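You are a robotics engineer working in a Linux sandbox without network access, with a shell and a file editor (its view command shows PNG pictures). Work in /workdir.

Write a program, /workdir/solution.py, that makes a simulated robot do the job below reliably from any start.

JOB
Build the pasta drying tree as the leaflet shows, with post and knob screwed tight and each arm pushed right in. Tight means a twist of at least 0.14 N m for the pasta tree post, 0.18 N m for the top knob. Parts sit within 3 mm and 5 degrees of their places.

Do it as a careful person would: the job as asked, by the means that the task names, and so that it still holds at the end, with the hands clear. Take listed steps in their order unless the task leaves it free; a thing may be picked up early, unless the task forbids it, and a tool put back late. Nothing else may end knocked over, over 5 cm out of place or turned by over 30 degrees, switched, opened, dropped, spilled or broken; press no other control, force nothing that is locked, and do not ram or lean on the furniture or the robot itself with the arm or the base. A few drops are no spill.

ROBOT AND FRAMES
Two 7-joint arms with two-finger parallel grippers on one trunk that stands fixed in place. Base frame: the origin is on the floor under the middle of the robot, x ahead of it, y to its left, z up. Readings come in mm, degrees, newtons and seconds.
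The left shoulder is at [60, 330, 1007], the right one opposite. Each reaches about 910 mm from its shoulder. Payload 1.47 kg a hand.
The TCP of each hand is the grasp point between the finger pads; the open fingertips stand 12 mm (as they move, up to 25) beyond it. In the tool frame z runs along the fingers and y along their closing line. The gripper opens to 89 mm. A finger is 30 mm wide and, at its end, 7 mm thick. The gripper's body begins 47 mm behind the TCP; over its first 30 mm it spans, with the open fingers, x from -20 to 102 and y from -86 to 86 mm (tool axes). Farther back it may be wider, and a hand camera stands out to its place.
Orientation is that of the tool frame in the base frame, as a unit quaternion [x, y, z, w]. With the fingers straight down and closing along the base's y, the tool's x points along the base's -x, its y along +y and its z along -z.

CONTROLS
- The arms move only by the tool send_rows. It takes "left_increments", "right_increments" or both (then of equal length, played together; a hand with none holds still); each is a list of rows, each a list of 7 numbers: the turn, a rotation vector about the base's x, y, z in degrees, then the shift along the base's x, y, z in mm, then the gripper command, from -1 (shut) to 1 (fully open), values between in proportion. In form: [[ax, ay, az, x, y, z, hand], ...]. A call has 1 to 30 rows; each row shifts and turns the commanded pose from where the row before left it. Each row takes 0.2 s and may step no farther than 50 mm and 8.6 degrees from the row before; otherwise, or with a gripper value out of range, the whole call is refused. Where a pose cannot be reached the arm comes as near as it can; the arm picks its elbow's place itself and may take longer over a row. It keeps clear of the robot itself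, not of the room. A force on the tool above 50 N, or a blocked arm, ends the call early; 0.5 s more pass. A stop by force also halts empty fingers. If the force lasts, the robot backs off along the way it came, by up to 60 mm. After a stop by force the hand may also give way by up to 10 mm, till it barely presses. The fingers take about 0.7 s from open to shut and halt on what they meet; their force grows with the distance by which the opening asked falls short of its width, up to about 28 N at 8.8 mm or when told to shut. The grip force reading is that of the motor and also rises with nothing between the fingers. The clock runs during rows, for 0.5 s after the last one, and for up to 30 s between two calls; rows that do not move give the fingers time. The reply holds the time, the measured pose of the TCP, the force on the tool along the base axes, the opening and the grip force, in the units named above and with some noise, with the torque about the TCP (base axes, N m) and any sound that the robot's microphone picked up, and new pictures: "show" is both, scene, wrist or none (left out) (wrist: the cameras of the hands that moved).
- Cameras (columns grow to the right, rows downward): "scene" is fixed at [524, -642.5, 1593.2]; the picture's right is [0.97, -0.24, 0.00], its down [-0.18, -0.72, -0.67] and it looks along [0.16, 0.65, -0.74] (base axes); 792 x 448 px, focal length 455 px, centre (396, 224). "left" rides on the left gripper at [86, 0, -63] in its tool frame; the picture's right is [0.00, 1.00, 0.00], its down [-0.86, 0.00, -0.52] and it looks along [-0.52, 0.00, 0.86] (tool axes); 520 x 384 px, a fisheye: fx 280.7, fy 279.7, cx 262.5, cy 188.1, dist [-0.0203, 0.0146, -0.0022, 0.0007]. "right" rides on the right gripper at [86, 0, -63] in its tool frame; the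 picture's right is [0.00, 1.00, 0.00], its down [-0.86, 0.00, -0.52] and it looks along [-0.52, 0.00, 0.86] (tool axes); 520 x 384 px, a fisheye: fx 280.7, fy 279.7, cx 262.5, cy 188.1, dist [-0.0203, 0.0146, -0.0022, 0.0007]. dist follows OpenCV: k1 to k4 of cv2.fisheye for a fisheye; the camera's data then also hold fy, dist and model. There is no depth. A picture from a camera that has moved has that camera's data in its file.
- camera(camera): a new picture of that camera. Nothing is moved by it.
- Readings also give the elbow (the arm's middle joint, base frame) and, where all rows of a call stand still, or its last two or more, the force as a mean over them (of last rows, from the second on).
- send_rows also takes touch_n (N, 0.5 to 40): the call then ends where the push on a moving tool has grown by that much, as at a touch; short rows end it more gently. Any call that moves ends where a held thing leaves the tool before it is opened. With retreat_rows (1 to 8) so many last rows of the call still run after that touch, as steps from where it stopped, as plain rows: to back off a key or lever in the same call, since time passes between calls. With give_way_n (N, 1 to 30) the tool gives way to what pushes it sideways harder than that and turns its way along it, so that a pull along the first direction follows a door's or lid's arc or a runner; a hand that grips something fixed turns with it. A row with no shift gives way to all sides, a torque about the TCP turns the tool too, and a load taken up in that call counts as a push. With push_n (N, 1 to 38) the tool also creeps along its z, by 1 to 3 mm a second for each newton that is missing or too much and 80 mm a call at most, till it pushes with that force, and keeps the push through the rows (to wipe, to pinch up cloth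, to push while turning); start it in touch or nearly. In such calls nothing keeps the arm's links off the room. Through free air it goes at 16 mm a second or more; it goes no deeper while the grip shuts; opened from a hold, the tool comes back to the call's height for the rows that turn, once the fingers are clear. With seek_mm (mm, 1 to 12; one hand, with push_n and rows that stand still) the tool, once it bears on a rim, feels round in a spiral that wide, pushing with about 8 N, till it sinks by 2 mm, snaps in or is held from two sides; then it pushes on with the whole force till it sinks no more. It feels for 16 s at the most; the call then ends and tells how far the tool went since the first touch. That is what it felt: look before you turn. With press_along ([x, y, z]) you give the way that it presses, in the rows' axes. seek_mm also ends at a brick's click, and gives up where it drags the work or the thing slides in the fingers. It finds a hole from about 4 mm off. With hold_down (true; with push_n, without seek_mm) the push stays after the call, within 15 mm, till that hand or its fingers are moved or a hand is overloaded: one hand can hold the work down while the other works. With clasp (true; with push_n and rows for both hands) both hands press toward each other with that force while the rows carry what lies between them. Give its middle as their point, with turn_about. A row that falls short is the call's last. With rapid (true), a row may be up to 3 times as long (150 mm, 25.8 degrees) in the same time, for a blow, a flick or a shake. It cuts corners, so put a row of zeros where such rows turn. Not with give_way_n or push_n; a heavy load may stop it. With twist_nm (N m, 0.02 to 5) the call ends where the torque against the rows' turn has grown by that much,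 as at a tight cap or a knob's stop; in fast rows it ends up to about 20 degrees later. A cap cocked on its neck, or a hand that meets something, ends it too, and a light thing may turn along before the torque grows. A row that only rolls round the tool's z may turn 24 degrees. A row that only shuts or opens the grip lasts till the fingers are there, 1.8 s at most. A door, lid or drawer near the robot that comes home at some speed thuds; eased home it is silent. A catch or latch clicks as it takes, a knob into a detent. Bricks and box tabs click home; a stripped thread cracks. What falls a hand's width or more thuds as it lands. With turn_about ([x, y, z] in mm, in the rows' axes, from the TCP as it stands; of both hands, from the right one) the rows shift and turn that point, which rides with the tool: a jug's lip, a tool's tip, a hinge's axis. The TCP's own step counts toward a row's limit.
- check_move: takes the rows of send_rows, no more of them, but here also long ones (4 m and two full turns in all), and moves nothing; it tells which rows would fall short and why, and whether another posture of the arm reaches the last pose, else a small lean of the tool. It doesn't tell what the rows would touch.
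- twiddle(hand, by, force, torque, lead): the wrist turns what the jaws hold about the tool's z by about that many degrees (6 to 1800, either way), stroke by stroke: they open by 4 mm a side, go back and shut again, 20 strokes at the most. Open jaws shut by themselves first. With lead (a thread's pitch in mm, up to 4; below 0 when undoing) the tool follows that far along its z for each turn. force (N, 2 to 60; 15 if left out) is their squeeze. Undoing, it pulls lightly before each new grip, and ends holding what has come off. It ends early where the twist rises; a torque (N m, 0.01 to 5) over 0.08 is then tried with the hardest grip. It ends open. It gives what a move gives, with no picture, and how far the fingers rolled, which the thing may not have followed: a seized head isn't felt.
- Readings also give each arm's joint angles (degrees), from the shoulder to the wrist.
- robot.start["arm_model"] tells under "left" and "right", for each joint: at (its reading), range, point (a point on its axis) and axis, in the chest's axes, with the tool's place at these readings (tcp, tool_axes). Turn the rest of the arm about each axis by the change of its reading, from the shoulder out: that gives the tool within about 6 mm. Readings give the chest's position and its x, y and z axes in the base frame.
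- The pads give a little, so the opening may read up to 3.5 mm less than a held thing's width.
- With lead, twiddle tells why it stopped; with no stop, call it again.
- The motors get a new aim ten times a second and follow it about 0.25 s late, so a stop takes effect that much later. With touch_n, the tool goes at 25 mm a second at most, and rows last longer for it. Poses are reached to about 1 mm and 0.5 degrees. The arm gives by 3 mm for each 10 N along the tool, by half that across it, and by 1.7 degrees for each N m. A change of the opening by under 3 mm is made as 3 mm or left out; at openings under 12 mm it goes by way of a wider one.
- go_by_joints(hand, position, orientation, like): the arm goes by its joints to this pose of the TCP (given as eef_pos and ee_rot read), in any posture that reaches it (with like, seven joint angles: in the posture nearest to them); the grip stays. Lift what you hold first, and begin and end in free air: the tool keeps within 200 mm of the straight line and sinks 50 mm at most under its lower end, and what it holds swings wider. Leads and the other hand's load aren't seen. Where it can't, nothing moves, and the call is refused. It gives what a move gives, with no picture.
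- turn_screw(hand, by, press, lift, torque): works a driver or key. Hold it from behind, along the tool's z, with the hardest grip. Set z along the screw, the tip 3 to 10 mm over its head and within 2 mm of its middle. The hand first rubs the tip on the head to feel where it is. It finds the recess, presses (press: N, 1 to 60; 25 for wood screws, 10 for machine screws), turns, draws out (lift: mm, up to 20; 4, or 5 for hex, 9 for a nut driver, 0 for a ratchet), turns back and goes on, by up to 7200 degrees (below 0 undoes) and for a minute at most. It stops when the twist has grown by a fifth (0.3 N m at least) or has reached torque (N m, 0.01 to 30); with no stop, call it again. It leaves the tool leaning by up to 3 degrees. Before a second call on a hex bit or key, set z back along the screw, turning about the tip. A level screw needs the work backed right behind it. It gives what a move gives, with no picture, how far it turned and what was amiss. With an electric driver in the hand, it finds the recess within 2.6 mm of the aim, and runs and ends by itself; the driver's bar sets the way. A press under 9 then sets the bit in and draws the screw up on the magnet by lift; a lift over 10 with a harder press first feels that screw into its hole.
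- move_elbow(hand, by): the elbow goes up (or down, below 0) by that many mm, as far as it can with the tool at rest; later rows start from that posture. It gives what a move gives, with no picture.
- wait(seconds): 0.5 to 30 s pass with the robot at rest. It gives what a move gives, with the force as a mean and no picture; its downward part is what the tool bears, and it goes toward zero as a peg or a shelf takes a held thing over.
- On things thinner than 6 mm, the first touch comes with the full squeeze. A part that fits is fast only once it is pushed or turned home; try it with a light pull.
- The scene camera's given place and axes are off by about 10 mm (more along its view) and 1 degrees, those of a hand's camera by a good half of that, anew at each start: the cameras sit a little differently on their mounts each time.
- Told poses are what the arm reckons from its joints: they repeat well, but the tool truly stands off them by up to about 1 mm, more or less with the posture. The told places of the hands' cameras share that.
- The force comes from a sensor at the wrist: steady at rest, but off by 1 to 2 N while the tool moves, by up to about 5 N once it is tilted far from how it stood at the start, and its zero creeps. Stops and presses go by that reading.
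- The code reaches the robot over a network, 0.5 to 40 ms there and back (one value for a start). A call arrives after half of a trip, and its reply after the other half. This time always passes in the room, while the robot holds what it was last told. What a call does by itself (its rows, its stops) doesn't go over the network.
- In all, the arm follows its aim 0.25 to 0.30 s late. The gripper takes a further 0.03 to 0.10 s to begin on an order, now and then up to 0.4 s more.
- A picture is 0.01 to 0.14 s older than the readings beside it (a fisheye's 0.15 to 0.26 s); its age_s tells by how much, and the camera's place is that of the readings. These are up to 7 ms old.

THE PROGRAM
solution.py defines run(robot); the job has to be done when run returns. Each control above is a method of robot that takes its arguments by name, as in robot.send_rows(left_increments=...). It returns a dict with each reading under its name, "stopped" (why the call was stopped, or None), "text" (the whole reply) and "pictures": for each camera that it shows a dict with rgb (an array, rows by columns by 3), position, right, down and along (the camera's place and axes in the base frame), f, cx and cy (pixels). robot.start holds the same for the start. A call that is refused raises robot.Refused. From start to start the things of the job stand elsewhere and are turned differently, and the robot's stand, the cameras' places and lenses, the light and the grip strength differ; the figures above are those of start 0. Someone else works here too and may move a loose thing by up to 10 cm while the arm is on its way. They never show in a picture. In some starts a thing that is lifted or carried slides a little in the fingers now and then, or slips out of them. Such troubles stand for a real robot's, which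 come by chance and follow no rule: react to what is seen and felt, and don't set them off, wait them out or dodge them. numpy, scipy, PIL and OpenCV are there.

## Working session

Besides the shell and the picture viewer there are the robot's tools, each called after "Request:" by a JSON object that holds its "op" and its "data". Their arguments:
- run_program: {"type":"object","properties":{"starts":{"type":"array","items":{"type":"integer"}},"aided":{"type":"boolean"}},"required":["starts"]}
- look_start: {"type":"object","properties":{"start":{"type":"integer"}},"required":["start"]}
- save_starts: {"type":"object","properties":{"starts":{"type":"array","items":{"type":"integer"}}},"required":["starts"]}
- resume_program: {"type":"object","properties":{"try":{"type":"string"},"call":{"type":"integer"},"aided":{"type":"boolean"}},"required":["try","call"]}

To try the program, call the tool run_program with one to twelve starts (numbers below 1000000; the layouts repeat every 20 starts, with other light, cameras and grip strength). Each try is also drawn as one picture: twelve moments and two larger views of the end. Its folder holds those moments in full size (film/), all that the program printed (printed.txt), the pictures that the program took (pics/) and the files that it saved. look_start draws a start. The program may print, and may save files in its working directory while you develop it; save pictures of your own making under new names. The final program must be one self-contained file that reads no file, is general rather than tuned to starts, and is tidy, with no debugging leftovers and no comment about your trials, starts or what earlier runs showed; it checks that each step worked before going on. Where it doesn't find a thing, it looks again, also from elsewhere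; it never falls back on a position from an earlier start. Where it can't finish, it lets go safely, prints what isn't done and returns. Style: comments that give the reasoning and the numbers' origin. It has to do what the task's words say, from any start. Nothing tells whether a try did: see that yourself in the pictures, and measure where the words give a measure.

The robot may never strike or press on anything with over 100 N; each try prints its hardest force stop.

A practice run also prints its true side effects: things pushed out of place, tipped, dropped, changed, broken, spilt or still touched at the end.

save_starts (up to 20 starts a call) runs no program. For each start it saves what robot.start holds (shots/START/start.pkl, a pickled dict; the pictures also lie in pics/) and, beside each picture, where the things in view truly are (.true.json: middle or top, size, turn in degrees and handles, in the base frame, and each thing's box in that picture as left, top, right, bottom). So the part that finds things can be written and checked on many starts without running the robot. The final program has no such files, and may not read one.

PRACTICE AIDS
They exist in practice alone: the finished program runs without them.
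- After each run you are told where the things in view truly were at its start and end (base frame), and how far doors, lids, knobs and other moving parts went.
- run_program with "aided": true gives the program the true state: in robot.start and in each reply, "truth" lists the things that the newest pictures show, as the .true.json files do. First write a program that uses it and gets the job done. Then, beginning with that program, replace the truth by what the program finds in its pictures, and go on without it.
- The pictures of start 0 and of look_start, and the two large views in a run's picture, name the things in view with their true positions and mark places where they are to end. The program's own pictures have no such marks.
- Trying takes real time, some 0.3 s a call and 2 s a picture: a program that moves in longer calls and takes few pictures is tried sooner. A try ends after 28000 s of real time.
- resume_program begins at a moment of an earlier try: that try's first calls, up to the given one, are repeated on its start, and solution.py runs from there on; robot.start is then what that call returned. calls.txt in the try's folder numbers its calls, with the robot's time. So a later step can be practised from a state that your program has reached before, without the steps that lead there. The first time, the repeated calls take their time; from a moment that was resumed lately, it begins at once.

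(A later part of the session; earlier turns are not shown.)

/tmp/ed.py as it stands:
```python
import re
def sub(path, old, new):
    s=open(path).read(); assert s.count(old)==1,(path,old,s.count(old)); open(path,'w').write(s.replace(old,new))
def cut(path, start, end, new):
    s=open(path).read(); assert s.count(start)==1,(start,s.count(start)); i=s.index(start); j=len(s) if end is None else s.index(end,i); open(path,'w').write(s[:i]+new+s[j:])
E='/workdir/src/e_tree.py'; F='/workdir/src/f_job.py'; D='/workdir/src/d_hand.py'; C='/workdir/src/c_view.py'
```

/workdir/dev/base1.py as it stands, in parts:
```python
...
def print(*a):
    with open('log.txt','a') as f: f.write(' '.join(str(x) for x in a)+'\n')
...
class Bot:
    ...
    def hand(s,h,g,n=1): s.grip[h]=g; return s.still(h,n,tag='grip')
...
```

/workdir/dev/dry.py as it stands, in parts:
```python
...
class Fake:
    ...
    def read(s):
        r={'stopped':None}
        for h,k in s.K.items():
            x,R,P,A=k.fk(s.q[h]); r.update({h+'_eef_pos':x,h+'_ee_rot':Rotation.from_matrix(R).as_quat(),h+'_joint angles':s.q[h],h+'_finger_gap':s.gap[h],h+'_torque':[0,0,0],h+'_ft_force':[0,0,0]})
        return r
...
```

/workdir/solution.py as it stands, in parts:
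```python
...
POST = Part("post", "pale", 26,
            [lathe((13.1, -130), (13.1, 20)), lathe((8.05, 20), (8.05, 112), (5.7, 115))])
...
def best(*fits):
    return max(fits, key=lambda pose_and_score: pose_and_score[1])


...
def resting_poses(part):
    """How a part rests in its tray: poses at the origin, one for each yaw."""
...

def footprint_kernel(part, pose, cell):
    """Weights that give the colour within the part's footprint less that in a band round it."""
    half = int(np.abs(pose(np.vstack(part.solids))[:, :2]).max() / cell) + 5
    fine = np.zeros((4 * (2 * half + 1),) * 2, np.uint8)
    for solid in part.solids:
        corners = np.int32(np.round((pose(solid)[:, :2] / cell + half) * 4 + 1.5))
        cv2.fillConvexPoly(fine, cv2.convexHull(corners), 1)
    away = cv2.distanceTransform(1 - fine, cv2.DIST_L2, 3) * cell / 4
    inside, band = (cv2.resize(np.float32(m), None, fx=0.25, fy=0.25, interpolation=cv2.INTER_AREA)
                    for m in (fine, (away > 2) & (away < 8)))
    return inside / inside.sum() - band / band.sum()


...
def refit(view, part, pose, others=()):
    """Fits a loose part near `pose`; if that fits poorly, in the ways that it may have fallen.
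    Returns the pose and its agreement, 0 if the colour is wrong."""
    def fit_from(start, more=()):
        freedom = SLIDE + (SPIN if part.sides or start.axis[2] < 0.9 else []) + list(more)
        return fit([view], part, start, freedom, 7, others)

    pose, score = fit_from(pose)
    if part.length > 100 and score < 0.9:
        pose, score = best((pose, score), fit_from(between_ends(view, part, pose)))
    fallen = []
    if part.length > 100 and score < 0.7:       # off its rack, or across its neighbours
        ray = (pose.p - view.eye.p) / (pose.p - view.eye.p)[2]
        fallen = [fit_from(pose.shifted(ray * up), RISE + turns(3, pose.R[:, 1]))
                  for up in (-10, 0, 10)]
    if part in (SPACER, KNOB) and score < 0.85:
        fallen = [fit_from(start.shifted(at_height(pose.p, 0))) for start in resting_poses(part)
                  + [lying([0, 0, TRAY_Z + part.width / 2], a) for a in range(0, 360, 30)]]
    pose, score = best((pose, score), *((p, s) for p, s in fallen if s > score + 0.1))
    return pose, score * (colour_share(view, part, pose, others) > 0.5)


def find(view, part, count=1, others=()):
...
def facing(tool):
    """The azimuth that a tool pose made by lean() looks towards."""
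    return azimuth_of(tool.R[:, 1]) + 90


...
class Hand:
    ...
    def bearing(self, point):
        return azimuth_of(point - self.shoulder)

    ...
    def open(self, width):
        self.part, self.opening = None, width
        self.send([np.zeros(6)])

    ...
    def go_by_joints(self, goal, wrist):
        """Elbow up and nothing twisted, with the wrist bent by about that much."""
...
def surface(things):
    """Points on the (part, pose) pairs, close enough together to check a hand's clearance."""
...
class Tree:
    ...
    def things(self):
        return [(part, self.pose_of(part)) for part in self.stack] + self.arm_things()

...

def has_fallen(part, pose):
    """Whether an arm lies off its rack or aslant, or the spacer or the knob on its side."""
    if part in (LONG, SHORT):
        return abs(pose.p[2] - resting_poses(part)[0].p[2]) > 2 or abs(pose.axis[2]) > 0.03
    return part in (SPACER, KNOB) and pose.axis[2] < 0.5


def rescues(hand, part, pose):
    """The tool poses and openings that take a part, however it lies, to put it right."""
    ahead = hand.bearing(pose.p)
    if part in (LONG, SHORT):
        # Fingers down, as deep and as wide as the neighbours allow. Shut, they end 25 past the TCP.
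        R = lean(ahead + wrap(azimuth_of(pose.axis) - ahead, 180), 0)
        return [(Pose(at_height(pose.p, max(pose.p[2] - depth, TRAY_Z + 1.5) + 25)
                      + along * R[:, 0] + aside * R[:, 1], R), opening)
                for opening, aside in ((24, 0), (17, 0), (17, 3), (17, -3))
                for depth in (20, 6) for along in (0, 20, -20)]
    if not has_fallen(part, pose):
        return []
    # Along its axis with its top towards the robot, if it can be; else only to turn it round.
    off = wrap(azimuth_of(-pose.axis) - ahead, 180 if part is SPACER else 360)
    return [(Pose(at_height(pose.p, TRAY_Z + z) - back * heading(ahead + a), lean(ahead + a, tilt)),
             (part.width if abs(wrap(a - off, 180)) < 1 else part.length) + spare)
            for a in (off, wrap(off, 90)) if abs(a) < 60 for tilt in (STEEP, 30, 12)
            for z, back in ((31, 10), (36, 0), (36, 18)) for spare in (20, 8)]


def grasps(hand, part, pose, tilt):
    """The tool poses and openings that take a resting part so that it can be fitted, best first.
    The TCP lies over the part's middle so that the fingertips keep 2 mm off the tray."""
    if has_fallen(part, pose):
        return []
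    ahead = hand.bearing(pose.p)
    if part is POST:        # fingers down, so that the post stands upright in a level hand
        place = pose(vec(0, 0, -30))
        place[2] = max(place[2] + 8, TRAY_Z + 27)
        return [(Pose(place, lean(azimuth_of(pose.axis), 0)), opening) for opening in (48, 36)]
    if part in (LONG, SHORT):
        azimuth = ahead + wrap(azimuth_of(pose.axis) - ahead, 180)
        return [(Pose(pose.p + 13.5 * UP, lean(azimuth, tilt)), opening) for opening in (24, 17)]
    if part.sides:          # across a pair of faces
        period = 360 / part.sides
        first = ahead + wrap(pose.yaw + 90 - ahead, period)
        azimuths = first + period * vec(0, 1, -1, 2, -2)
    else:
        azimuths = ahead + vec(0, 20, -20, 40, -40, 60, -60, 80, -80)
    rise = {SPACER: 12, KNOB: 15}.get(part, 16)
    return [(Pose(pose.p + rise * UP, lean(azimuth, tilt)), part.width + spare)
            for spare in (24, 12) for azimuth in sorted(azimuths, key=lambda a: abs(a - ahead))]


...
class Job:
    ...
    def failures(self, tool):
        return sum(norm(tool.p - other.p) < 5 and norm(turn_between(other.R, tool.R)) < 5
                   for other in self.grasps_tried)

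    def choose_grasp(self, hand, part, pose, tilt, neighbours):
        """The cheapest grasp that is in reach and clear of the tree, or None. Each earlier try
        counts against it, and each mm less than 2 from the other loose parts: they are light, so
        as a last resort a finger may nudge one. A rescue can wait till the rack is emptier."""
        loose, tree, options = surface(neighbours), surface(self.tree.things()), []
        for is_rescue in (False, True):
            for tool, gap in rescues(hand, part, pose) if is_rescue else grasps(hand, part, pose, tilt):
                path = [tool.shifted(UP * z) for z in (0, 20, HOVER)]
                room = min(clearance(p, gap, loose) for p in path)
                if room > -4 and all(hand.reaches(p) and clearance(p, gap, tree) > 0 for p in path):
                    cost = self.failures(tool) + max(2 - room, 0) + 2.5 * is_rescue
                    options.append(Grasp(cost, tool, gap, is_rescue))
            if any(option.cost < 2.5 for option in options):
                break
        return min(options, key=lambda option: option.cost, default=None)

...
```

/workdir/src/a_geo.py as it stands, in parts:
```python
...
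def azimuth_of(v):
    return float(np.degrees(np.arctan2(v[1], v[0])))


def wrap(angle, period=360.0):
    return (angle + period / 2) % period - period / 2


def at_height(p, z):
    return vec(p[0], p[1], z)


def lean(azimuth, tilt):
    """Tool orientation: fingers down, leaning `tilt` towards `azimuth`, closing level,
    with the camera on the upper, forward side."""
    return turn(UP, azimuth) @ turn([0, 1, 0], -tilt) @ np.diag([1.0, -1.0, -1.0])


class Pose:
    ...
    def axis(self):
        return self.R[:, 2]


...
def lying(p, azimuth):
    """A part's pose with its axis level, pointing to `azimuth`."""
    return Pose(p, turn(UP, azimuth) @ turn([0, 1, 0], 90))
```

```bash
cd /workdir && cat > /tmp/e.py <<'E'
exec(open('/tmp/ed.py').read())
cut(F,'''def has_fallen(part, pose):''','''def rescues(hand, part, pose):''','')
sub(F,'''                for opening, aside in ((24, 0), (17, 0), (17, 3), (17, -3))
                for depth in (20, 6) for along in (0, 20, -20)]
    if not has_fallen(part, pose):''','''                for opening, aside in ((24, 0), (17, 0), (17, 2), (17, -2), (14, 0))
                for depth in (20, 6) for along in (0, 20, -20)]
    if part is POST or not has_fallen(part, pose):''')
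sub(F,'''    if has_fallen(part, pose):
        return []
    ahead = hand.bearing(pose.p)
''','''    ahead = hand.bearing(pose.p)
''')
sub(F,'''for opening in (48, 36)]
''','''for opening in (48, 36)]
    if has_fallen(part, pose):
        return []
''')
sub(F,'''        counts against it, and each mm less than 2 from the other loose parts: they are light, so
        as a last resort a finger may nudge one. A rescue can wait till the rack is emptier."""
        loose, tree, options = surface(neighbours), surface(self.tree.things()), []
''','''        counts against it, and each mm less than 2 from the loose parts: they are light, so as a
        last resort a finger may nudge one. Reaching in from the side twists the wrist, and a
        rescue had better wait till the rack is emptier."""
        loose, tree, options = surface([(part, pose), *neighbours]), surface(self.tree.things()), []
''')
sub(F,'''                    cost = self.failures(tool) + max(2 - room, 0) + 2.5 * is_rescue
''','''                    aside = abs(wrap(facing(tool) - hand.bearing(pose.p)))
                    cost = (self.failures(tool) + max(2 - room, 0) + max(aside - 30, 0) / 10
                            + 2.5 * is_rescue)
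''')
sub(C,'''def footprint_kernel(''','''def has_fallen(part, pose):
    """Whether a long part lies off its rack, or the spacer or the knob on its side. The eye's
    own error in a height is up to 2.5 mm."""
    if part.length > 100:
        return abs(pose.p[2] - resting_poses(part)[0].p[2]) > 3.5 or abs(pose.axis[2]) > 0.07
    return pose.axis[2] < 0.5


def footprint_kernel(''')
sub(C,'''    pose, score = best((pose, score), *((p, s) for p, s in fallen if s > score + 0.1))
''','''    pose, score = best((pose, score), *((p, s) for p, s in fallen if s > score + 0.1))
    if part.length > 100 and not has_fallen(part, pose):
        pose = lying(at_height(pose.p, resting_poses(part)[0].p[2]), azimuth_of(pose.axis))
''')
E
python /tmp/e.py; cat > /tmp/x.py <<'E'
def run(robot):
    def tryit(p,R,like):
        try:
            r=robot.go_by_joints(hand='right',position=p,orientation=Rotation.from_matrix(R).as_quat().tolist(),like=like); print('ok',p,like,np.int32(r['right_joint angles']),r['text'][:100])
        except robot.Refused as e: print('REFUSED',p,like,e)
    print(robot.start['right_joint angles'],robot.start['right_eef_pos'])
    tryit([540,-420,1085],lean(0,31),[0,0,0,120,0,50,0])
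    tryit([713,-422,1348],lean(-8,80),[0,0,0,100,0,0,0])
    tryit([693,-419,1138],lean(-8,60),[0,0,0,120,0,0,0])
    tryit([540,-420,1085],lean(0,31),[0,0,0,120,0,50,0])
E
cat src/a_geo.py /tmp/x.py > solution.py; grep -n "def lying" -A6 src/a_geo.py
```

```text
96:def lying(p, azimuth):
97-    """A part's pose with its axis level, pointing to `azimuth`."""
98-    return Pose(p, turn(UP, azimuth) @ turn([0, 1, 0], 90))
99-
```

Request:
{"op": "resume_program", "data": {"try": "042_start17", "call": 361}}

```text
start 17: the program ran to its end; ended at 489 s after 4 calls; force stops 0; side effects: pasta long hub is still touched; picture: runs/043_start17/film.png
truly, at the start (base frame, mm): pasta tree foot middle [725.0, 115.0, 761.0], turned 79.0 degrees; six-sided hub middle [593.0, -129.0, 757.0], turned -88.0 degrees; long drying arm middle [668.0, 514.0, 761.0], turned 0.0 degrees; long drying arm middle [668.0, 479.0, 761.0], turned 0.0 degrees; long drying arm middle [668.0, 444.0, 761.0], turned 0.0 degrees; long drying arm middle [669.0, 409.0, 761.0], turned 0.0 degrees; long drying arm middle [669.0, 374.0, 761.0], turned 0.0 degrees; long drying arm middle [669.0, 339.0, 761.0], turned 0.0 degrees; square hub middle [693.0, -125.0, 757.0], turned -88.0 degrees; short drying arm middle [632.0, -223.0, 761.0], turned 2.0 degrees; short drying arm middle [633.0, -258.0, 761.0], turned 2.0 degrees; short drying arm middle [634.0, -293.0, 761.0], turned 2.0 degrees; short drying arm middle [635.0, -328.0, 761.0], turned 2.0 degrees; spacer sleeve middle [788.0, -121.0, 766.0], turned -88.0 degrees; pasta tree post middle [669.0, 293.0, 766.0], turned -89.0 degrees; top knob middle [791.0, -211.0, 761.0], turned -88.0 degrees
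truly, at the end (base frame, mm): pasta tree foot middle [642.0, 44.0, 761.0], turned 80.0 degrees; six-sided hub middle [533.0, -420.0, 1071.0], turned -148.0 degrees; long drying arm middle [668.0, 514.0, 761.0], turned 0.0 degrees; long drying arm middle [668.0, 479.0, 761.0], turned 0.0 degrees; long drying arm middle [668.0, 444.0, 761.0], turned 0.0 degrees; long drying arm middle [669.0, 409.0, 761.0], turned 0.0 degrees; long drying arm middle [669.0, 374.0, 761.0], turned 0.0 degrees; long drying arm middle [669.0, 339.0, 761.0], turned 0.0 degrees; square hub middle [693.0, -125.0, 757.0], turned -88.0 degrees; short drying arm middle [632.0, -223.0, 761.0], turned 2.0 degrees; short drying arm middle [633.0, -258.0, 761.0], turned 2.0 degrees; short drying arm middle [634.0, -293.0, 761.0], turned 2.0 degrees; short drying arm middle [635.0, -328.0, 761.0], turned 2.0 degrees; spacer sleeve middle [788.0, -121.0, 766.0], turned -88.0 degrees; pasta tree post middle [642.0, 44.0, 898.0], turned -41.0 degrees; top knob middle [791.0, -211.0, 761.0], turned -88.0 degrees
[26.8, 7.8, -48.4, 91.2, -160.5, -55.3, 153.2] [539.5, -420.2, 1085.1]
REFUSED [540, -420, 1085] [0, 0, 0, 120, 0, 50, 0] it found no way there; nothing moved
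REFUSED [713, -422, 1348] [0, 0, 0, 100, 0, 0, 0] it found no way there; nothing moved
REFUSED [693, -419, 1138] [0, 0, 0, 120, 0, 0, 0] it found no way there; nothing moved
REFUSED [540, -420, 1085] [0, 0, 0, 120, 0, 50, 0] it found no way there; nothing moved
```

```bash
cd /workdir && ls && wc -l src/*.py && cat dev/mk.sh && cat src/a_geo.py src/b_parts.py
```

```text
__pycache__
dev
old
pics
runs
shots
solution.py
src
start0
v
   99 src/a_geo.py
   99 src/b_parts.py
  383 src/c_view.py
  223 src/d_hand.py
  126 src/e_tree.py
  795 src/f_job.py
 1725 total
#!/bin/sh
# mk.sh final | dev [experiment file]
cd /workdir
if [ "$1" = final ]; then cat src/*.py > solution.py; else cat src/*.py dev/trace.py $2 > solution.py; fi
python -m py_compile solution.py && wc -l solution.py
from collections import namedtuple
from contextlib import suppress

import cv2
import numpy as np
from scipy.spatial import ConvexHull
from scipy.spatial.transform import Rotation

UP = np.array([0.0, 0.0, 1.0])
LEFT, RIGHT = "left", "right"


# ---------------------------------------------------------------- geometry

def vec(*values):
    return np.array(values, float)


def norm(v):
    return float(np.linalg.norm(v))


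def unit(v):
    return np.asarray(v, float) / np.linalg.norm(v, axis=-1, keepdims=True)


def turn(axis, degrees):
    return Rotation.from_rotvec(np.asarray(axis, float) * degrees, degrees=True).as_matrix()


def turn_between(R_from, R_to):
    """Rotation vector (degrees, base axes) that takes one orientation to the other."""
    return Rotation.from_matrix(R_to @ R_from.T).as_rotvec(degrees=True)


def heading(azimuth):
    return vec(np.cos(np.radians(azimuth)), np.sin(np.radians(azimuth)), 0)


def azimuth_of(v):
    return float(np.degrees(np.arctan2(v[1], v[0])))


def wrap(angle, period=360.0):
    return (angle + period / 2) % period - period / 2


def at_height(p, z):
    return vec(p[0], p[1], z)


def lean(azimuth, tilt):
    """Tool orientation: fingers down, leaning `tilt` towards `azimuth`, closing level,
    with the camera on the upper, forward side."""
    return turn(UP, azimuth) @ turn([0, 1, 0], -tilt) @ np.diag([1.0, -1.0, -1.0])


class Pose:
    def __init__(self, p, R=np.eye(3)):
        self.p, self.R = np.array(p, float), np.array(R, float)

    def __call__(self, points):
        return np.asarray(points, float) @ self.R.T + self.p

    def __mul__(self, other):
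        return Pose(self(other.p), self.R @ other.R)

    def inverse(self):
        return Pose(-self.p @ self.R, self.R.T)

    def shifted(self, by):
        return Pose(self.p + by, self.R)

    def nudged(self, twist):
        """Shifted by twist[:3] (mm) and turned about its origin by twist[3:] (degrees)."""
        return Pose(self.p + twist[:3], turn(twist[3:], 1) @ self.R)

    def swung(self, centre, degrees):
        """Turned about the vertical line through `centre`."""
        R = turn(UP, degrees)
        return Pose(centre + R @ (self.p - centre), R @ self.R)

    @property
    def yaw(self):
        return azimuth_of(self.R[:, 0])

    @property
    def axis(self):
        return self.R[:, 2]


def standing(p, yaw=0.0):
    return Pose(p, turn(UP, yaw))


def lying(p, azimuth):
    """A part's pose with its axis level, pointing to `azimuth`."""
    return Pose(p, turn(UP, azimuth) @ turn([0, 1, 0], 90))


# ---------------------------------------------------------------- the parts
# Sizes (mm) were measured on the parts. A part is a few convex solids, each given by its corners,
# about its own z axis, and marks: rims and creases with the normals of the faces they lie on.

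def ring(radius, z, n=48, phase=0.0):
    a = np.radians(phase + np.arange(n) * 360 / n)
    return np.column_stack([radius * np.cos(a), radius * np.sin(a), np.full(n, float(z))])


def lathe(*profile, n=32):
    return np.vstack([ring(radius, z, n) for radius, z in profile])


def box(xs, ys, zs):
    return np.array([(x, y, z) for x in xs for y in ys for z in zs], float)


def rim(points, *normals):
    return np.vstack([points, points[:1]]), np.array(normals)


class Part:
    def __init__(self, name, colour, width, solids, marks=(), sides=0):
        self.name, self.colour, self.width = name, colour, width
        self.solids, self.marks, self.sides = solids, list(marks), sides
        self.faces = [np.unique(ConvexHull(s).equations.round(4), axis=0) for s in solids]
        heights = np.vstack(solids)[:, 2]
        self.low, self.high = heights.min(), heights.max()
        self.length = self.high - self.low

    def hides(self, eye, points, grown):
        """Which points lie in or behind the part, grown by that much (all in its own frame)."""
        hidden = np.zeros(len(points), bool)
        for faces in self.faces:
            start = faces[:, :3] @ eye + faces[:, 3] - grown
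            end = points @ faces[:, :3].T + faces[:, 3] - grown
            share = start / (start - end + 1e-12)
            enters = np.where(start > 0, np.where(end < 0, share, 2), 0).max(1)
            leaves = np.where((start < 0) & (end > 0), share, 1).min(1)
            hidden |= enters < leaves
        return hidden


def hub(name, sides, width):
    """A prism 26 high with a bore of 17 and a hole of 10.5 in each side; x goes through a hole."""
    radius = width / 2 / np.cos(np.pi / sides)
    top, bottom = (ring(radius, z, sides, -180 / sides) for z in (13, -13))
    marks = [rim(ring(8.5, 13), UP), rim(ring(8.5, -13), -UP)]
    for i in range(sides):
        face, before = heading(i * 360 / sides), heading((i - 1) * 360 / sides)
        marks += [rim(lying(face * width / 2, i * 360 / sides)(ring(5.25, 0, 24)), face),
                  (top[[i, (i + 1) % sides]], np.array([face, UP])),
                  (np.array([top[i], bottom[i]]), np.array([face, before]))]
    return Part(name, "dark", width, [np.vstack([top, bottom])], marks, sides)


def arm(name, length):
    return Part(name, "pale", 10, [lathe((5.05, -length / 2), (5.05, length / 2), n=24)])


FOOT = Part("foot", "dark", 200, [lathe((100, 3), (100, 23), (95, 28), n=96)])
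POST = Part("post", "pale", 26,
            [lathe((13.1, -130), (13.1, 20)), lathe((8.05, 20), (8.05, 112), (5.7, 115))])
HEX = hub("six-sided hub", 6, 56)
SQUARE = hub("square hub", 4, 54)
SPACER = Part("spacer", "pale", 27, [lathe((14.1, -22.6), (14.1, 22.6))],
              [rim(ring(r, 22.6 * end), UP * end) for r in (8.4, 14.1) for end in (1, -1)])
KNOB = Part("knob", "red", 33,
            [lathe((12.3, -17), (16.9, -10), (16.9, 8.3), (12.2, 14.5), (6.1, 17))])
LONG = arm("long arm", 190)
SHORT = arm("short arm", 135)

TABLE_Z, TRAY_Z = 740.0, 744.0
# Heights of the parts' origins in the finished tree: the foot is 28 thick, the post's shoulder
# is 150 above it, and the hubs (26), the spacer (45) and the knob (34) are stacked on that.
TREE_Z = {FOOT: TABLE_Z, POST: 898.0, HEX: 931.0, SPACER: 966.5, SQUARE: 1002.0, KNOB: 1032.0}


def finger_tip(gap):
    """How far the fingertips stand beyond the TCP: they swing on links 57 long."""
    return np.sqrt(57 ** 2 - (gap / 2 - 8) ** 2) - 32


def pads(gap):
    """The two finger pads as they are seen, in the tool frame."""
    y, z = gap / 2, finger_tip(gap)
    return [box((-14.75, 14.75), (side * (y + 0.45), side * (y + 8.1)), (z - 51, z - 0.8))
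            for side in (1, -1)]


def gripper_boxes(gap):
    """Pad, knuckle and links of the finger on the +y side, as (xs, ys, zs) in the tool frame."""
    y, z = gap / 2, finger_tip(gap)
    return [((-15, 15), (y, y + 8), (z - 52, z)),
            ((-11, 11), (y, y + 15), (z - 60, z - 18)),
            ((-19, 19), (0.7 * y, y + 22), (z - 85, z - 48)),
            ((-12, 12), (y, y + 45), (z - 90, z - 60))]
```

```bash
cd /workdir && cat src/c_view.py
```

```text
# ---------------------------------------------------------------- pictures

class View:
    """One picture of a hand camera, with the tool's pose and the fingers' gap at the time."""

    def __init__(self, picture, tool, gap, mount, tint):
        axes = np.column_stack([picture[key] for key in ("right", "down", "along")])
        self.told = Pose(picture["position"], Rotation.from_matrix(axes).as_matrix())
        self.focal = vec(picture["f"], picture["fy"])
        self.centre = vec(picture["cx"], picture["cy"])
        self.dist = np.array(picture["dist"])
        self.picture, self.rgb, self.tool, self.gap = picture, picture["rgb"], tool, gap
        self.remount(mount)

        r, g, b = cv2.split(cv2.GaussianBlur(self.rgb.astype(np.float32), (0, 0), 0.7))
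        # Colour counts more than brightness in an edge, so shadows' borders are weak.
        self.tones = cv2.merge([r - b, r - g, 0.2 * (r + g + b)])
        # Log ratios don't change with the light's strength. Warmth: trays -0.2, fingers 0.1,
        # woods over 0.4. Redness over that of the table (`tint`): dark wood 0.24, knob over 0.5.
        red, yellow = np.log((r + 8) / (g + 8)), np.log((g + 8) / (b + 8))
        self.warmth = red + yellow
        self.warm = np.clip((self.warmth - 0.15) / 0.2, 0, 1)
        self.redness = red - 0.65 * yellow
        dark = np.clip((self.redness - tint - 0.08) / 0.1, 0, 1)
        bright = np.clip((self.redness - tint - 0.36) / 0.14, 0, 1)
        self.colours = {"pale": self.warm * (1 - dark), "dark": self.warm * (dark - bright),
                        "red": bright}

        # What the fingers, the lens's rim and the palm (at the bottom) hide. Before the mount
        # is known the fingers may stand 25 pixels off.
        mask = self.cover([tool(box(*b) * [1, side, 1]) for b in gripper_boxes(gap)
                           for side in (1, -1)], 3 if mount.any() else 25)
        rows, columns = np.indices(mask.shape)
        mask[np.hypot(columns - self.centre[0], rows - self.centre[1]) > 285] = 1
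        mask[:3] = mask[-22:] = mask[:, :3] = mask[:, -3:] = 1
        self.blind = np.float32(mask)

    def remount(self, mount):
        """`mount` corrects the camera's told place: shift (mm) and turn (degrees), own axes."""
        self.eye = self.told * Pose(mount[:3], turn(mount[3:], 1))

    def project(self, points):
        q = (points - self.eye.p) @ self.eye.R
        r = np.hypot(q[..., 0], q[..., 1]) + 1e-9
        angle = np.arctan2(r, q[..., 2])
        scale = angle * (1 + np.polyval([*self.dist[::-1], 0], angle ** 2)) / r
        return q[..., :2] * scale[..., None] * self.focal + self.centre

    @staticmethod
    def sample(image, pixels, outside=0.0):
        grid = np.float32(pixels).reshape(-1, pixels.shape[-2], 2)
        values = cv2.remap(image, grid, None, cv2.INTER_LINEAR, borderValue=outside)
        return values.reshape(pixels.shape[:-1] + image.shape[2:])

    def sees(self, points, others=()):
        """Which points are in the picture and behind neither the hand nor `others`."""
        seen = self.sample(self.blind, self.project(points), 1.0) < 0.1
        for part, pose in others:
            back = pose.inverse()
            seen &= ~part.hides(back(self.eye.p), back(points), 1.0)
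        return seen

    def spread(self, line, step):
        """Points about `step` pixels apart along a polyline, with its direction there."""
        lengths = np.linalg.norm(np.diff(self.project(line), axis=0), axis=1) + 1e-9
        ends = np.cumsum(lengths)
        at = np.arange(min(step, ends[-1]) / 2, ends[-1], step)
        i = np.searchsorted(ends, at)
        side = line[i + 1] - line[i]
        return line[i + 1] - side * ((ends[i] - at) / lengths[i])[:, None], unit(side)

    def silhouette(self, corners, step):
        """The outline of a convex solid: the hull of its corners as seen from the camera."""
        rays = unit(corners - self.eye.p)
        ahead = unit(rays.mean(0))
        across = unit(np.cross(self.eye.R[:, 1], ahead))
        flat = rays @ np.column_stack([across, np.cross(ahead, across)])
        flat *= 1000 / np.maximum(rays @ ahead, 0.02)[:, None]
        hull = cv2.convexHull(np.float32(flat), returnPoints=False)[:, 0]
        return self.spread(corners[np.append(hull, hull[0])], step)

    def cover(self, solids, margin=0):
        """The mask of the pixels that these solids fill."""
        mask = np.zeros(self.rgb.shape[:2], np.uint8)
        for corners in solids:
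            outline = self.project(self.silhouette(corners, 3)[0])
            cv2.fillPoly(mask, [np.int32(np.round(outline))], 1)
        return cv2.dilate(mask, np.ones((2 * margin + 1,) * 2, np.uint8))

    def contour(self, part, pose, others=(), step=2.0):
        """Points of the part's outline and marks that can be seen, with their directions."""
        pieces = [self.silhouette(pose(solid), step) for solid in part.solids]
        for line, normals in part.marks:
            line = pose(line)
            if np.all(normals @ pose.R.T @ unit(self.eye.p - line.mean(0)) > 0.25):
                pieces.append(self.spread(line, step))
        points, ways = (np.vstack(arrays) for arrays in zip(*pieces))
        seen = self.sees(points, others)
        if len(part.solids) > 1:
            back = pose.inverse()
            seen &= ~part.hides(back(self.eye.p), back(points), -0.3)
        return points[seen], ways[seen]

    def edges(self, points, ways, reach):
        """The strongest edge near each point, across its line: pixel, normal and strength."""
        pixels = self.project(points)
        normals = unit(self.project(points + 0.1 * ways) - pixels + 1e-12)[:, ::-1] * [1, -1]
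        steps = np.arange(-reach - 1.5, reach + 1.6, 0.5)
        profile = self.sample(self.tones, pixels[:, None] + steps[:, None] * normals[:, None])
        slope = np.linalg.norm(profile[:, 3:] - profile[:, :-3], axis=2)
        steps = steps[:-3] + 0.75
        peaks = slope[:, 1:-1] * (slope[:, 1:-1] >= slope[:, :-2]) * (slope[:, 1:-1] > slope[:, 2:])
        k = np.argmax(peaks / (1 + (steps[1:-1] / reach) ** 2), axis=1)
        n = np.arange(len(points))
        a, b, c = slope[n, k], slope[n, k + 1], slope[n, k + 2]
        offset = steps[k + 1] + 0.25 * np.clip((a - c) / np.minimum(a - 2 * b + c, -1e-6), -1, 1)
        return pixels + offset[:, None] * normals, normals, peaks[n, k]


# ---------------------------------------------------------------- fitting shapes to edges

def shifts(size, *ways):
    return [np.r_[size * np.asarray(way, float), 0, 0, 0] for way in ways]


def turns(size, *axes):
    return [np.r_[0, 0, 0, size * np.asarray(axis, float)] for axis in axes]


# Twists (shift, turn) that a fit may use; their size is about what the start may be off by.
SLIDE, RISE, SPIN = shifts(5, [1, 0, 0], [0, 1, 0]), shifts(3, UP), turns(5, UP)
WEAK_EDGE = 6.0     # the grain of the picture makes slopes of up to about 5


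def robust_step(residuals, count, strength, reach):
    """One linearised least-squares step that discounts weak edges and far ones."""
    r = residuals(np.zeros(count))
    J = np.column_stack([(residuals(e * 0.01) - r) / 0.01 for e in np.eye(count)])
    x = np.zeros(count)
    for _ in range(10):
        w = np.clip(strength / 20, 0, 1) / (1 + ((r + J @ x) / (0.45 * reach)) ** 2) ** 2
        x = -np.linalg.solve(J.T @ (J * w[:, None]) + 0.5 * np.eye(count), J.T @ (w * r))
    return x


def narrowing(reach):
    return [r for r in (16, 11, 7, 5, 3) if r <= reach] + [2, 2]


def agreement(view, part, pose, others=()):
    """The share of the visible contour that has an edge. The part's two ends and two flanks
    count alike, else any long strip would pass for an arm."""
    points, ways = view.contour(part, pose, others)
    if len(points) < 20:
        return 0.0
    # An edge may be off by a pixel or, from close by, by the 0.6 mm that the shapes are good to.
    # From afar, the knob's shaded rim blurs into the tray, which costs another pixel.
    distance = norm(pose.p - view.eye.p)
    slack = np.maximum(1.0 + (part is KNOB) * distance / 300,
                       0.6 * view.focal[0] / np.linalg.norm(points - view.eye.p, axis=1))
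    pixels, _, strength = view.edges(points, ways, 2)
    good = (np.linalg.norm(pixels - view.project(points), axis=1) < slack) & (strength > WEAK_EDGE)
    if abs(pose.axis[2]) > 0.7:
        return float(good.mean())
    local = pose.inverse()(points)
    flank = np.abs(ways @ pose.axis) > 0.7
    side = np.where(flank, (points - pose.p) @ np.cross(pose.axis, view.eye.p - pose.p), local[:, 2])
    groups = [good[(flank == f) & ((side > 0) == s)] for f in (0, 1) for s in (0, 1)]
    shares = [g.mean() for g in groups if len(g) >= 3]
    return float(0.7 * np.mean(shares) + 0.3 * min(shares))


def fit(views, part, pose, freedom, reach=7, others=()):
    """Moves the part by the `freedom` twists till its contour lies on the pictures' edges.
    Returns the pose and its agreement with the last picture."""
    freedom = np.array(freedom)
    for r in narrowing(reach):
        matches = []
        for view in views:
            points, ways = view.contour(part, pose, others)
            if len(points) < 20:
                return pose, 0.0
            matches.append((view, pose.inverse()(points), *view.edges(points, ways, r)))

        def residuals(x):
            moved = pose.nudged(x @ freedom)
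            return np.concatenate([np.sum((view.project(moved(local)) - pixels) * normals, 1)
                                   for view, local, pixels, normals, _ in matches])

        strength = np.concatenate([m[-1] for m in matches])
        pose = pose.nudged(robust_step(residuals, len(freedom), strength, r) @ freedom)
    return pose, agreement(views[-1], part, pose, others)


def best(*fits):
    return max(fits, key=lambda pose_and_score: pose_and_score[1])


def colour_share(view, part, pose, others=()):
    """How much of the part's place has the part's colour; 0 if little of it is in view."""
    points = []
    for solid in map(pose, part.solids):
        middle, outline = solid.mean(0), view.silhouette(solid, 3)[0]
        points += [middle + share * (outline - middle) for share in (0.5, 0.7, 0.85)]
    points = np.vstack(points)
    points += unit(view.eye.p - points) * part.width / 2        # out to the part's near side
    seen = view.sees(points, others)
    if seen.mean() < 0.3:
        return 0.0
    return float(view.sample(view.colours[part.colour], view.project(points[seen])).mean())


def calibrate(views, foot):
    """The camera's mount from pictures of the foot taken with open fingers. The fingers tie
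    the camera to the tool, the foot seen from several sides settles how it is turned.
    Returns the mount, the foot's pose and the worst agreement of a picture."""
    first = views[0]
    # The fingers are dark and stay put: the pictures' brightest pixels show them alone.
    fingers = View(dict(first.picture, rgb=np.max([v.rgb for v in views], axis=0)),
                   first.tool, first.gap, np.zeros(6), 0)
    sizes = vec(6, 6, 6, 0.6, 0.6, 0.6, 8, 8)
    state = np.zeros(8)

    def apply(x):
        for view in views + [fingers]:
            view.remount(x[:6])
        return vec(x[6], x[7], 0)

    for round_, reach in enumerate((16, 11, 7, 3, 7, 5, 3, 2, 2)):
        shift = apply(state)
        matches = []
        for view in views:
            points, ways = view.contour(FOOT, foot.shifted(shift))
            keep = points[:, 2] > (TABLE_Z + 5 if reach < 5 else 0)     # the base lies in shadow
            if keep.any():
                matches.append((view, points[keep] - shift, 1,
                                *view.edges(points[keep], ways[keep], reach)))
        for pad in pads(first.gap) if round_ > 3 else ():
            points, ways = fingers.silhouette(fingers.tool(pad), 1.0)
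            local = fingers.tool.inverse()(points)
            # Only near its tip is the pad free of the knuckle; its corners are rounded.
            keep = ((local[:, 2] > np.where(local[:, 0] > 0, 2, -25))
                    & (np.linalg.norm(local[:, None] - pad, axis=2).min(1) > 1.5))
            matches.append((fingers, points[keep], 0,
                            *fingers.edges(points[keep], ways[keep], reach)))

        def residuals(x):
            moved = apply(state + x * sizes)
            return np.concatenate([np.sum((view.project(points + k * moved) - pixels) * normals, 1)
                                   for view, points, k, pixels, normals, _ in matches])

        state += sizes * robust_step(residuals, 8, np.concatenate([m[-1] for m in matches]), reach)
    foot = foot.shifted(apply(state))
    return state[:6], foot, min(agreement(view, FOOT, foot) for view in views)


# ---------------------------------------------------------------- finding loose parts

def resting_poses(part):
    """How a part rests in its tray: poses at the origin, one for each yaw."""
    if part is FOOT:
        return [standing([0, 0, TABLE_Z])]
    if part.length > 100:       # the racks hold the post's axis 22 above the tray, an arm's 17
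        height, period = (22, 360) if part is POST else (17, 180)
        return [lying([0, 0, TRAY_Z + height], a) for a in range(0, period, 3)]
    period = 360 // part.sides if part.sides else 1
    return [standing([0, 0, TRAY_Z - part.low], a) for a in range(0, period, 10)]


def has_fallen(part, pose):
    """Whether a long part lies off its rack, or the spacer or the knob on its side. The eye's
    own error in a height is up to 2.5 mm."""
    if part.length > 100:
        return abs(pose.p[2] - resting_poses(part)[0].p[2]) > 3.5 or abs(pose.axis[2]) > 0.07
    return pose.axis[2] < 0.5


def footprint_kernel(part, pose, cell):
    """Weights that give the colour within the part's footprint less that in a band round it."""
    half = int(np.abs(pose(np.vstack(part.solids))[:, :2]).max() / cell) + 5
    fine = np.zeros((4 * (2 * half + 1),) * 2, np.uint8)
    for solid in part.solids:
        corners = np.int32(np.round((pose(solid)[:, :2] / cell + half) * 4 + 1.5))
        cv2.fillConvexPoly(fine, cv2.convexHull(corners), 1)
    away = cv2.distanceTransform(1 - fine, cv2.DIST_L2, 3) * cell / 4
    inside, band = (cv2.resize(np.float32(m), None, fx=0.25, fy=0.25, interpolation=cv2.INTER_AREA)
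                    for m in (fine, (away > 2) & (away < 8)))
    return inside / inside.sum() - band / band.sum()


def guesses(view, part, poses, count, others, cell=2.0):
    """The `count` places where the picture, seen from above, best shows the part's footprint."""
    xs, ys = np.arange(440, 1000, cell), view.eye.p[1] + np.arange(-420, 420, cell)
    level = poses[0](vec(0, 0, part.high if part.colour == "dark" else 0))[2]
    pixels = view.project(np.stack([*np.meshgrid(xs, ys), np.full((len(ys), len(xs)), level)], -1))
    hidden = np.maximum(view.blind, view.cover([p(s) for o, p in others for s in o.solids]))
    plan = view.sample((view.colours[part.colour] - 0.3) * (1 - hidden), pixels)
    scores, which = np.full(plan.shape, -1, np.float32), np.zeros(plan.shape, int)
    for i, pose in enumerate(poses):
        score = cv2.filter2D(plan, -1, footprint_kernel(part, pose, cell))
        which[score > scores] = i
        scores = np.maximum(scores, score)
    found = []
    while len(found) < count and scores.max() > 0.25:
        row, column = np.unravel_index(np.argmax(scores), scores.shape)
        pose = poses[which[row, column]].shifted(vec(xs[column], ys[row], 0))
        found.append(pose)
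        for solid in part.solids:
            corners = cv2.convexHull(np.int32((pose(solid)[:, :2] - [xs[0], ys[0]]) / cell))
            cv2.fillConvexPoly(scores, corners, -1)
            cv2.polylines(scores, [corners], True, -1, 5)
    return found


def between_ends(view, part, pose):
    """Slides a long part along its axis to where most of it has its colour."""
    line = pose(np.outer(np.arange(part.low - 30, part.high + 30), UP))
    colour = view.sample((view.colours[part.colour] - 0.5) * (1 - view.blind), view.project(line))
    sums = np.convolve(colour, np.ones(int(part.length)), "valid")
    offsets = np.arange(len(sums)) - 30
    return pose.shifted(pose.axis * offsets[np.argmax(sums - 0.02 * np.abs(offsets))])


def refit(view, part, pose, others=()):
    """Fits a loose part near `pose`; if that fits poorly, in the ways that it may have fallen.
    Returns the pose and its agreement, 0 if the colour is wrong."""
    def fit_from(start, more=()):
        freedom = SLIDE + (SPIN if part.sides or start.axis[2] < 0.9 else []) + list(more)
        return fit([view], part, start, freedom, 7, others)

    pose, score = fit_from(pose)
    if part.length > 100 and score < 0.9:
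        pose, score = best((pose, score), fit_from(between_ends(view, part, pose)))
    fallen = []
    if part.length > 100 and score < 0.7:       # off its rack, or across its neighbours
        ray = (pose.p - view.eye.p) / (pose.p - view.eye.p)[2]
        fallen = [fit_from(pose.shifted(ray * up), RISE + turns(3, pose.R[:, 1]))
                  for up in (-10, 0, 10)]
    if part in (SPACER, KNOB) and score < 0.85:
        fallen = [fit_from(start.shifted(at_height(pose.p, 0))) for start in resting_poses(part)
                  + [lying([0, 0, TRAY_Z + part.width / 2], a) for a in range(0, 360, 30)]]
    pose, score = best((pose, score), *((p, s) for p, s in fallen if s > score + 0.1))
    if part.length > 100 and not has_fallen(part, pose):
        pose = lying(at_height(pose.p, resting_poses(part)[0].p[2]), azimuth_of(pose.axis))
    return pose, score * (colour_share(view, part, pose, others) > 0.5)


def find(view, part, count=1, others=()):
    """Up to `count` such parts in the picture, the clearest first."""
    fits = [refit(view, part, guess, others)
            for guess in guesses(view, part, resting_poses(part), count + 2, others)]
    found = []
    for pose, score in sorted(fits, key=lambda f: -f[1]):
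        if score > 0.62 and all(norm(pose.p - other.p) > 0.8 * part.width for other in found):
            found.append(pose)
    return found[:count]


def table_tint(view):
    """The redness of the table, which is most of what is warm in an overview."""
    return float(np.median(view.redness[(view.warm > 0.9) & (view.blind < 0.5)]))


def free_spot(views, foot, wish, radius, cell=4.0):
    """The place nearest to `wish` with bare table for that radius round it, else the foot's."""
    xs, ys = np.arange(400, 900, cell), np.arange(-300, 300, cell)
    plan = np.stack([*np.meshgrid(xs, ys), np.full((len(ys), len(xs)), TABLE_Z)], -1)
    under_foot = np.linalg.norm(plan - foot, axis=2) < 100
    seen, wooden = under_foot.copy(), np.ones(plan.shape[:2], bool)
    for view in views:
        pixels = view.project(plan)
        shown = view.sample(view.blind, pixels, 1.0) < 0.1
        warmth = cv2.medianBlur(view.sample(view.warmth, pixels), 5)
        wooden &= ~shown | under_foot | (warmth > np.percentile(warmth[shown], 75) - 0.4)
        seen |= shown
    # The floor may be wooden too, so the table counts only as far as the trays reach.
    front = max(xs[(wooden.mean(0) > 0.9) & (xs < foot[0])], default=0) - 15
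    free = np.pad(np.uint8(seen & wooden & (xs > front)), 1)
    spots = plan[cv2.distanceTransform(free, cv2.DIST_L2, 5)[1:-1, 1:-1] > radius / cell]
    return min(spots, key=lambda p: norm(p - wish), default=foot)
```

```bash
cd /workdir && cat src/d_hand.py
```

```text
# ---------------------------------------------------------------- a hand

class Setback(Exception):
    """A step didn't work out this time."""


class Shortfall(Setback):
    """The arm couldn't get there from its present posture."""


class TreeLost(Setback):
    """The tree isn't seen where it was."""


WIDE = 88.8     # the fingers' full opening
HIGH = 1085.0   # at this height the fingers pass over the finished tree


def facing(tool):
    """The azimuth that a tool pose made by lean() looks towards."""
    return azimuth_of(tool.R[:, 1]) + 90


def is_level(tool):
    """Whether the fingers point within 25 degrees of level, with the camera on top."""
    return tool.R[2, 0] > 0.9


def hand_boxes(gap):
    """Both fingers, the palm with the camera, and the wrist, as boxes in the tool frame."""
    fingers = gripper_boxes(gap)
    mirrored = [(xs, (-ys[1], -ys[0]), zs) for xs, ys, zs in fingers]
    return fingers + mirrored + [((-20, 102), (-45, 45), (-77, -47)),
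                                 ((-45, 110), (-50, 50), (-130, -77)),
                                 ((-50, 50), (-50, 50), (-300, -130))]


def clearance(tool, gap, points):
    """How far the nearest of the points is from the hand; below 0 if it lies inside."""
    if not len(points):
        return np.inf
    boxes = np.array(hand_boxes(gap), float)
    local = tool.inverse()(points)[:, None]
    beyond = np.maximum(boxes[..., 0] - local, local - boxes[..., 1])
    outside, inside = np.linalg.norm(np.maximum(beyond, 0), axis=2), np.minimum(beyond.max(2), 0)
    return float((outside + inside).min())


class Hand:
    def __init__(self, robot, side, readings):
        self.robot, self.side, self.readings = robot, side, readings
        self.sign = 1 if side == LEFT else -1
        self.shoulder = vec(60, 330 * self.sign, 1007)
        # Its places of rest beside the tree: looking down, and level for the work on the post.
        self.rest = Pose([540, 420 * self.sign, HIGH], lean(0, 31))
        self.level_rest = Pose([740, 400 * self.sign, 1000], lean(0, 80))
        self.opening = WIDE
        self.mount, self.tint = np.zeros(6), 0.0
        self.part, self.hold = None, None       # what it holds, and that in the tool frame
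        self.origin = None                      # the tool pose that puts it back

    def reading(self, name):
        return np.array(self.readings[f"{self.side}_{name}"], float)

    @property
    def pose(self):
        return Pose(self.reading("eef_pos"), Rotation.from_quat(self.reading("ee_rot")).as_matrix())

    @property
    def gap(self):
        return float(self.reading("finger_gap"))

    @property
    def force(self):
        return self.reading("ft_force")

    @property
    def twist(self):
        return self.reading("torque")[2]

    @property
    def load(self):
        """What the hand holds, as a list of (part, pose)."""
        return [(self.part, self.pose * self.hold)] if self.part else []

    def bearing(self, point):
        return azimuth_of(point - self.shoulder)

    def reaches(self, tool):
        """From the arm's model: the wrist lies 247 behind the TCP and 76 off the tool's line
        (on the far side for a level hand), and gets 649 from the shoulder. 630 keeps the
        elbow bent."""
        q = tool.inverse()(self.shoulder) + vec(0, 0, 247)
        return np.hypot(np.hypot(q[0], q[1]) + (76 if is_level(tool) else -76), q[2]) < 630

    def within_reach(self, tool):
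        """The pose, drawn level towards the shoulder as far as that takes."""
        way = -heading(self.bearing(tool.p))
        return tool.shifted(way * next((d for d in range(0, 300, 5)
                                        if self.reaches(tool.shifted(way * d))), 0))

    def rows(self, start, goal, step, turn_step=8.0):
        twist = np.r_[turn_between(start.R, goal.R), goal.p - start.p]
        count = int(max(1, np.ceil(norm(twist[:3]) / turn_step), np.ceil(norm(twist[3:]) / step)))
        return [twist / count] * count

    def send(self, rows, **options):
        """Plays rows of (turn, shift) with the present opening. Tells whether they were stopped."""
        grip = min(self.opening / (WIDE / 2) - 1, 1.0)
        rows = [[*map(float, row), float(grip)] for row in rows]
        for i in range(0, len(rows), 30):
            reply = self.robot.send_rows(**{self.side + "_increments": rows[i:i + 30]}, **options)
            self.readings.update(reply)
            if reply["stopped"]:
                break
        if self.part and (self.gap < self.part.width / 3 or "left the" in str(reply["stopped"])):
            name, self.part = self.part.name, None
            raise Setback(f"the {name} slipped out of the fingers")
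        return bool(reply["stopped"])

    def move(self, *goals, step=40.0, turn_step=8.0, exact=False):
        """Goes through free air by way of the goals. The arm sags by 1 to 3 mm, differently
        from place to place, so an exact move ends with corrections."""
        path = [self.pose, *goals]
        rows = [row for a, b in zip(path, path[1:]) for row in self.rows(a, b, step, turn_step)]
        for _ in range(4 if exact else 1):
            if self.send(rows + [np.zeros(6)] * exact):
                raise Setback(f"the {self.side} hand met something on its way")
            rows = self.rows(self.pose, goals[-1], step)
            if norm(rows[0][3:]) < 0.6 and norm(rows[0][:3]) < 0.35:
                break
        if norm(self.pose.p - goals[-1].p) > 15:
            raise Shortfall(f"the {self.side} hand fell short of its aim")

    def shift(self, by, step=20.0):
        self.move(self.pose.shifted(by), step=step)

    def feel(self, by, force, step=5.0):
        """Shifts till it touches something with that force. Tells whether it did."""
        return self.send(self.rows(self.pose, self.pose.shifted(by), step), touch_n=force)

    def worm(self, way, length, force, sense):
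        """Feels its way along the held arm's line, half a mm a row, rolling the arm by 5 degrees
        to either side. Tells whether it touched something with that force."""
        rows = [np.r_[way * sense * (2.5 if (i + 2) % 8 < 4 else -2.5), way * 0.5]
                for i in range(int(np.clip(2 * length, 4, 30)))]
        return self.send(rows, turn_about=(self.pose.R @ self.hold.p).tolist(), touch_n=force)

    def stir(self, radius, press):
        """One small level circle, pressing that many mm on downwards."""
        path = [vec(0, 0, 0), *(radius * heading(a) - press * UP for a in range(0, 361, 45)),
                -press * UP]
        self.send([np.r_[0, 0, 0, step] for step in np.diff(path, axis=0)])

    def swing(self, centre, degrees, step=8.0, **options):
        """Turns about the vertical line through `centre`. Tells whether it was stopped."""
        count = int(np.ceil(abs(degrees) / step))
        return self.send([vec(0, 0, degrees / count, 0, 0, 0)] * count,
                         turn_about=at_height(centre - self.pose.p, 0).tolist(), **options)

    def open(self, width):
        self.part, self.opening = None, width
        self.send([np.zeros(6)])

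    def shut_on(self, width):
        """Shuts the fingers. Tells whether they met something that wide (the pads give 3.5)."""
        self.open(0)
        return -4.5 < self.gap - width < 3

    def look(self):
        """A picture may be 0.26 s older than its readings, so the hand has to be at rest."""
        for _ in range(4):
            before = self.pose
            self.send([np.zeros(6)])
            if norm(self.pose.p - before.p) < 0.6:
                break
        picture = self.robot.camera(camera=self.side)["pictures"][self.side]
        return View(picture, self.pose, self.gap, self.mount, self.tint)

    def seen_load(self, view, others=()):
        """Where a picture shows the held part, which may have sunk between the pads and turned
        about their closing line. Each mm of that has to fit a little better."""
        part, pose = self.load[0]
        x, y, z = self.pose.R.T
        down = self.pose.R @ -self.origin.R[2]      # as it was when the part was lifted
        freedom = shifts(5, x, z) + turns(5, y)
        if abs(y @ view.eye.axis) < 0.5:    # seen along the pads, half a mm across them matters
            freedom += shifts(1, y)
        fits = [fit([view], part, pose.nudged(np.r_[sunk * down, turned * y]), freedom, 5, others)
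                for sunk in (0, 6, 12) for turned in {-sunk, 0, sunk}]
        seen, score = max(fits, key=lambda f: f[1] - 0.01 * norm(f[0].p - pose.p))
        return seen if score > 0.5 else pose

    def raise_elbow(self):
        """Stroke after stroke, the elbow creeps sideways and down."""
        if abs(self.reading("joint angles")[2]) > 20:
            self.readings.update(self.robot.move_elbow(hand=self.side, by=100))

    def go_by_joints(self, goal, wrist):
        """Elbow up and nothing twisted, with the wrist bent by about that much."""
        try:
            self.readings.update(self.robot.go_by_joints(
                hand=self.side, position=goal.p.tolist(),
                orientation=Rotation.from_matrix(goal.R).as_quat().tolist(),
                like=[0, 0, 0, 120, 0, wrist, 0]))
        except self.robot.Refused:
            self.move(goal)

    def take_posture(self, goal):
        """Goes to the goal with the arm untwisted. Rows let the joints drift towards their stops,
        most of all where the tool swings through the forearm's line."""
        def twist():
            return np.abs(self.reading("joint angles")[::2]).max()

        wrist = -60 if is_level(goal) else 50
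        if norm(self.pose.p - goal.p) > 20 or twist() > 25:
            self.go_by_joints(goal, wrist)
        if twist() > 90:
            # From the arm's model: here shoulder and wrist are straight, so they can spin back.
            self.go_by_joints(Pose([713, 422 * self.sign, 1348], lean(8 * self.sign, 80)), 0)
            self.go_by_joints(goal, wrist)
```

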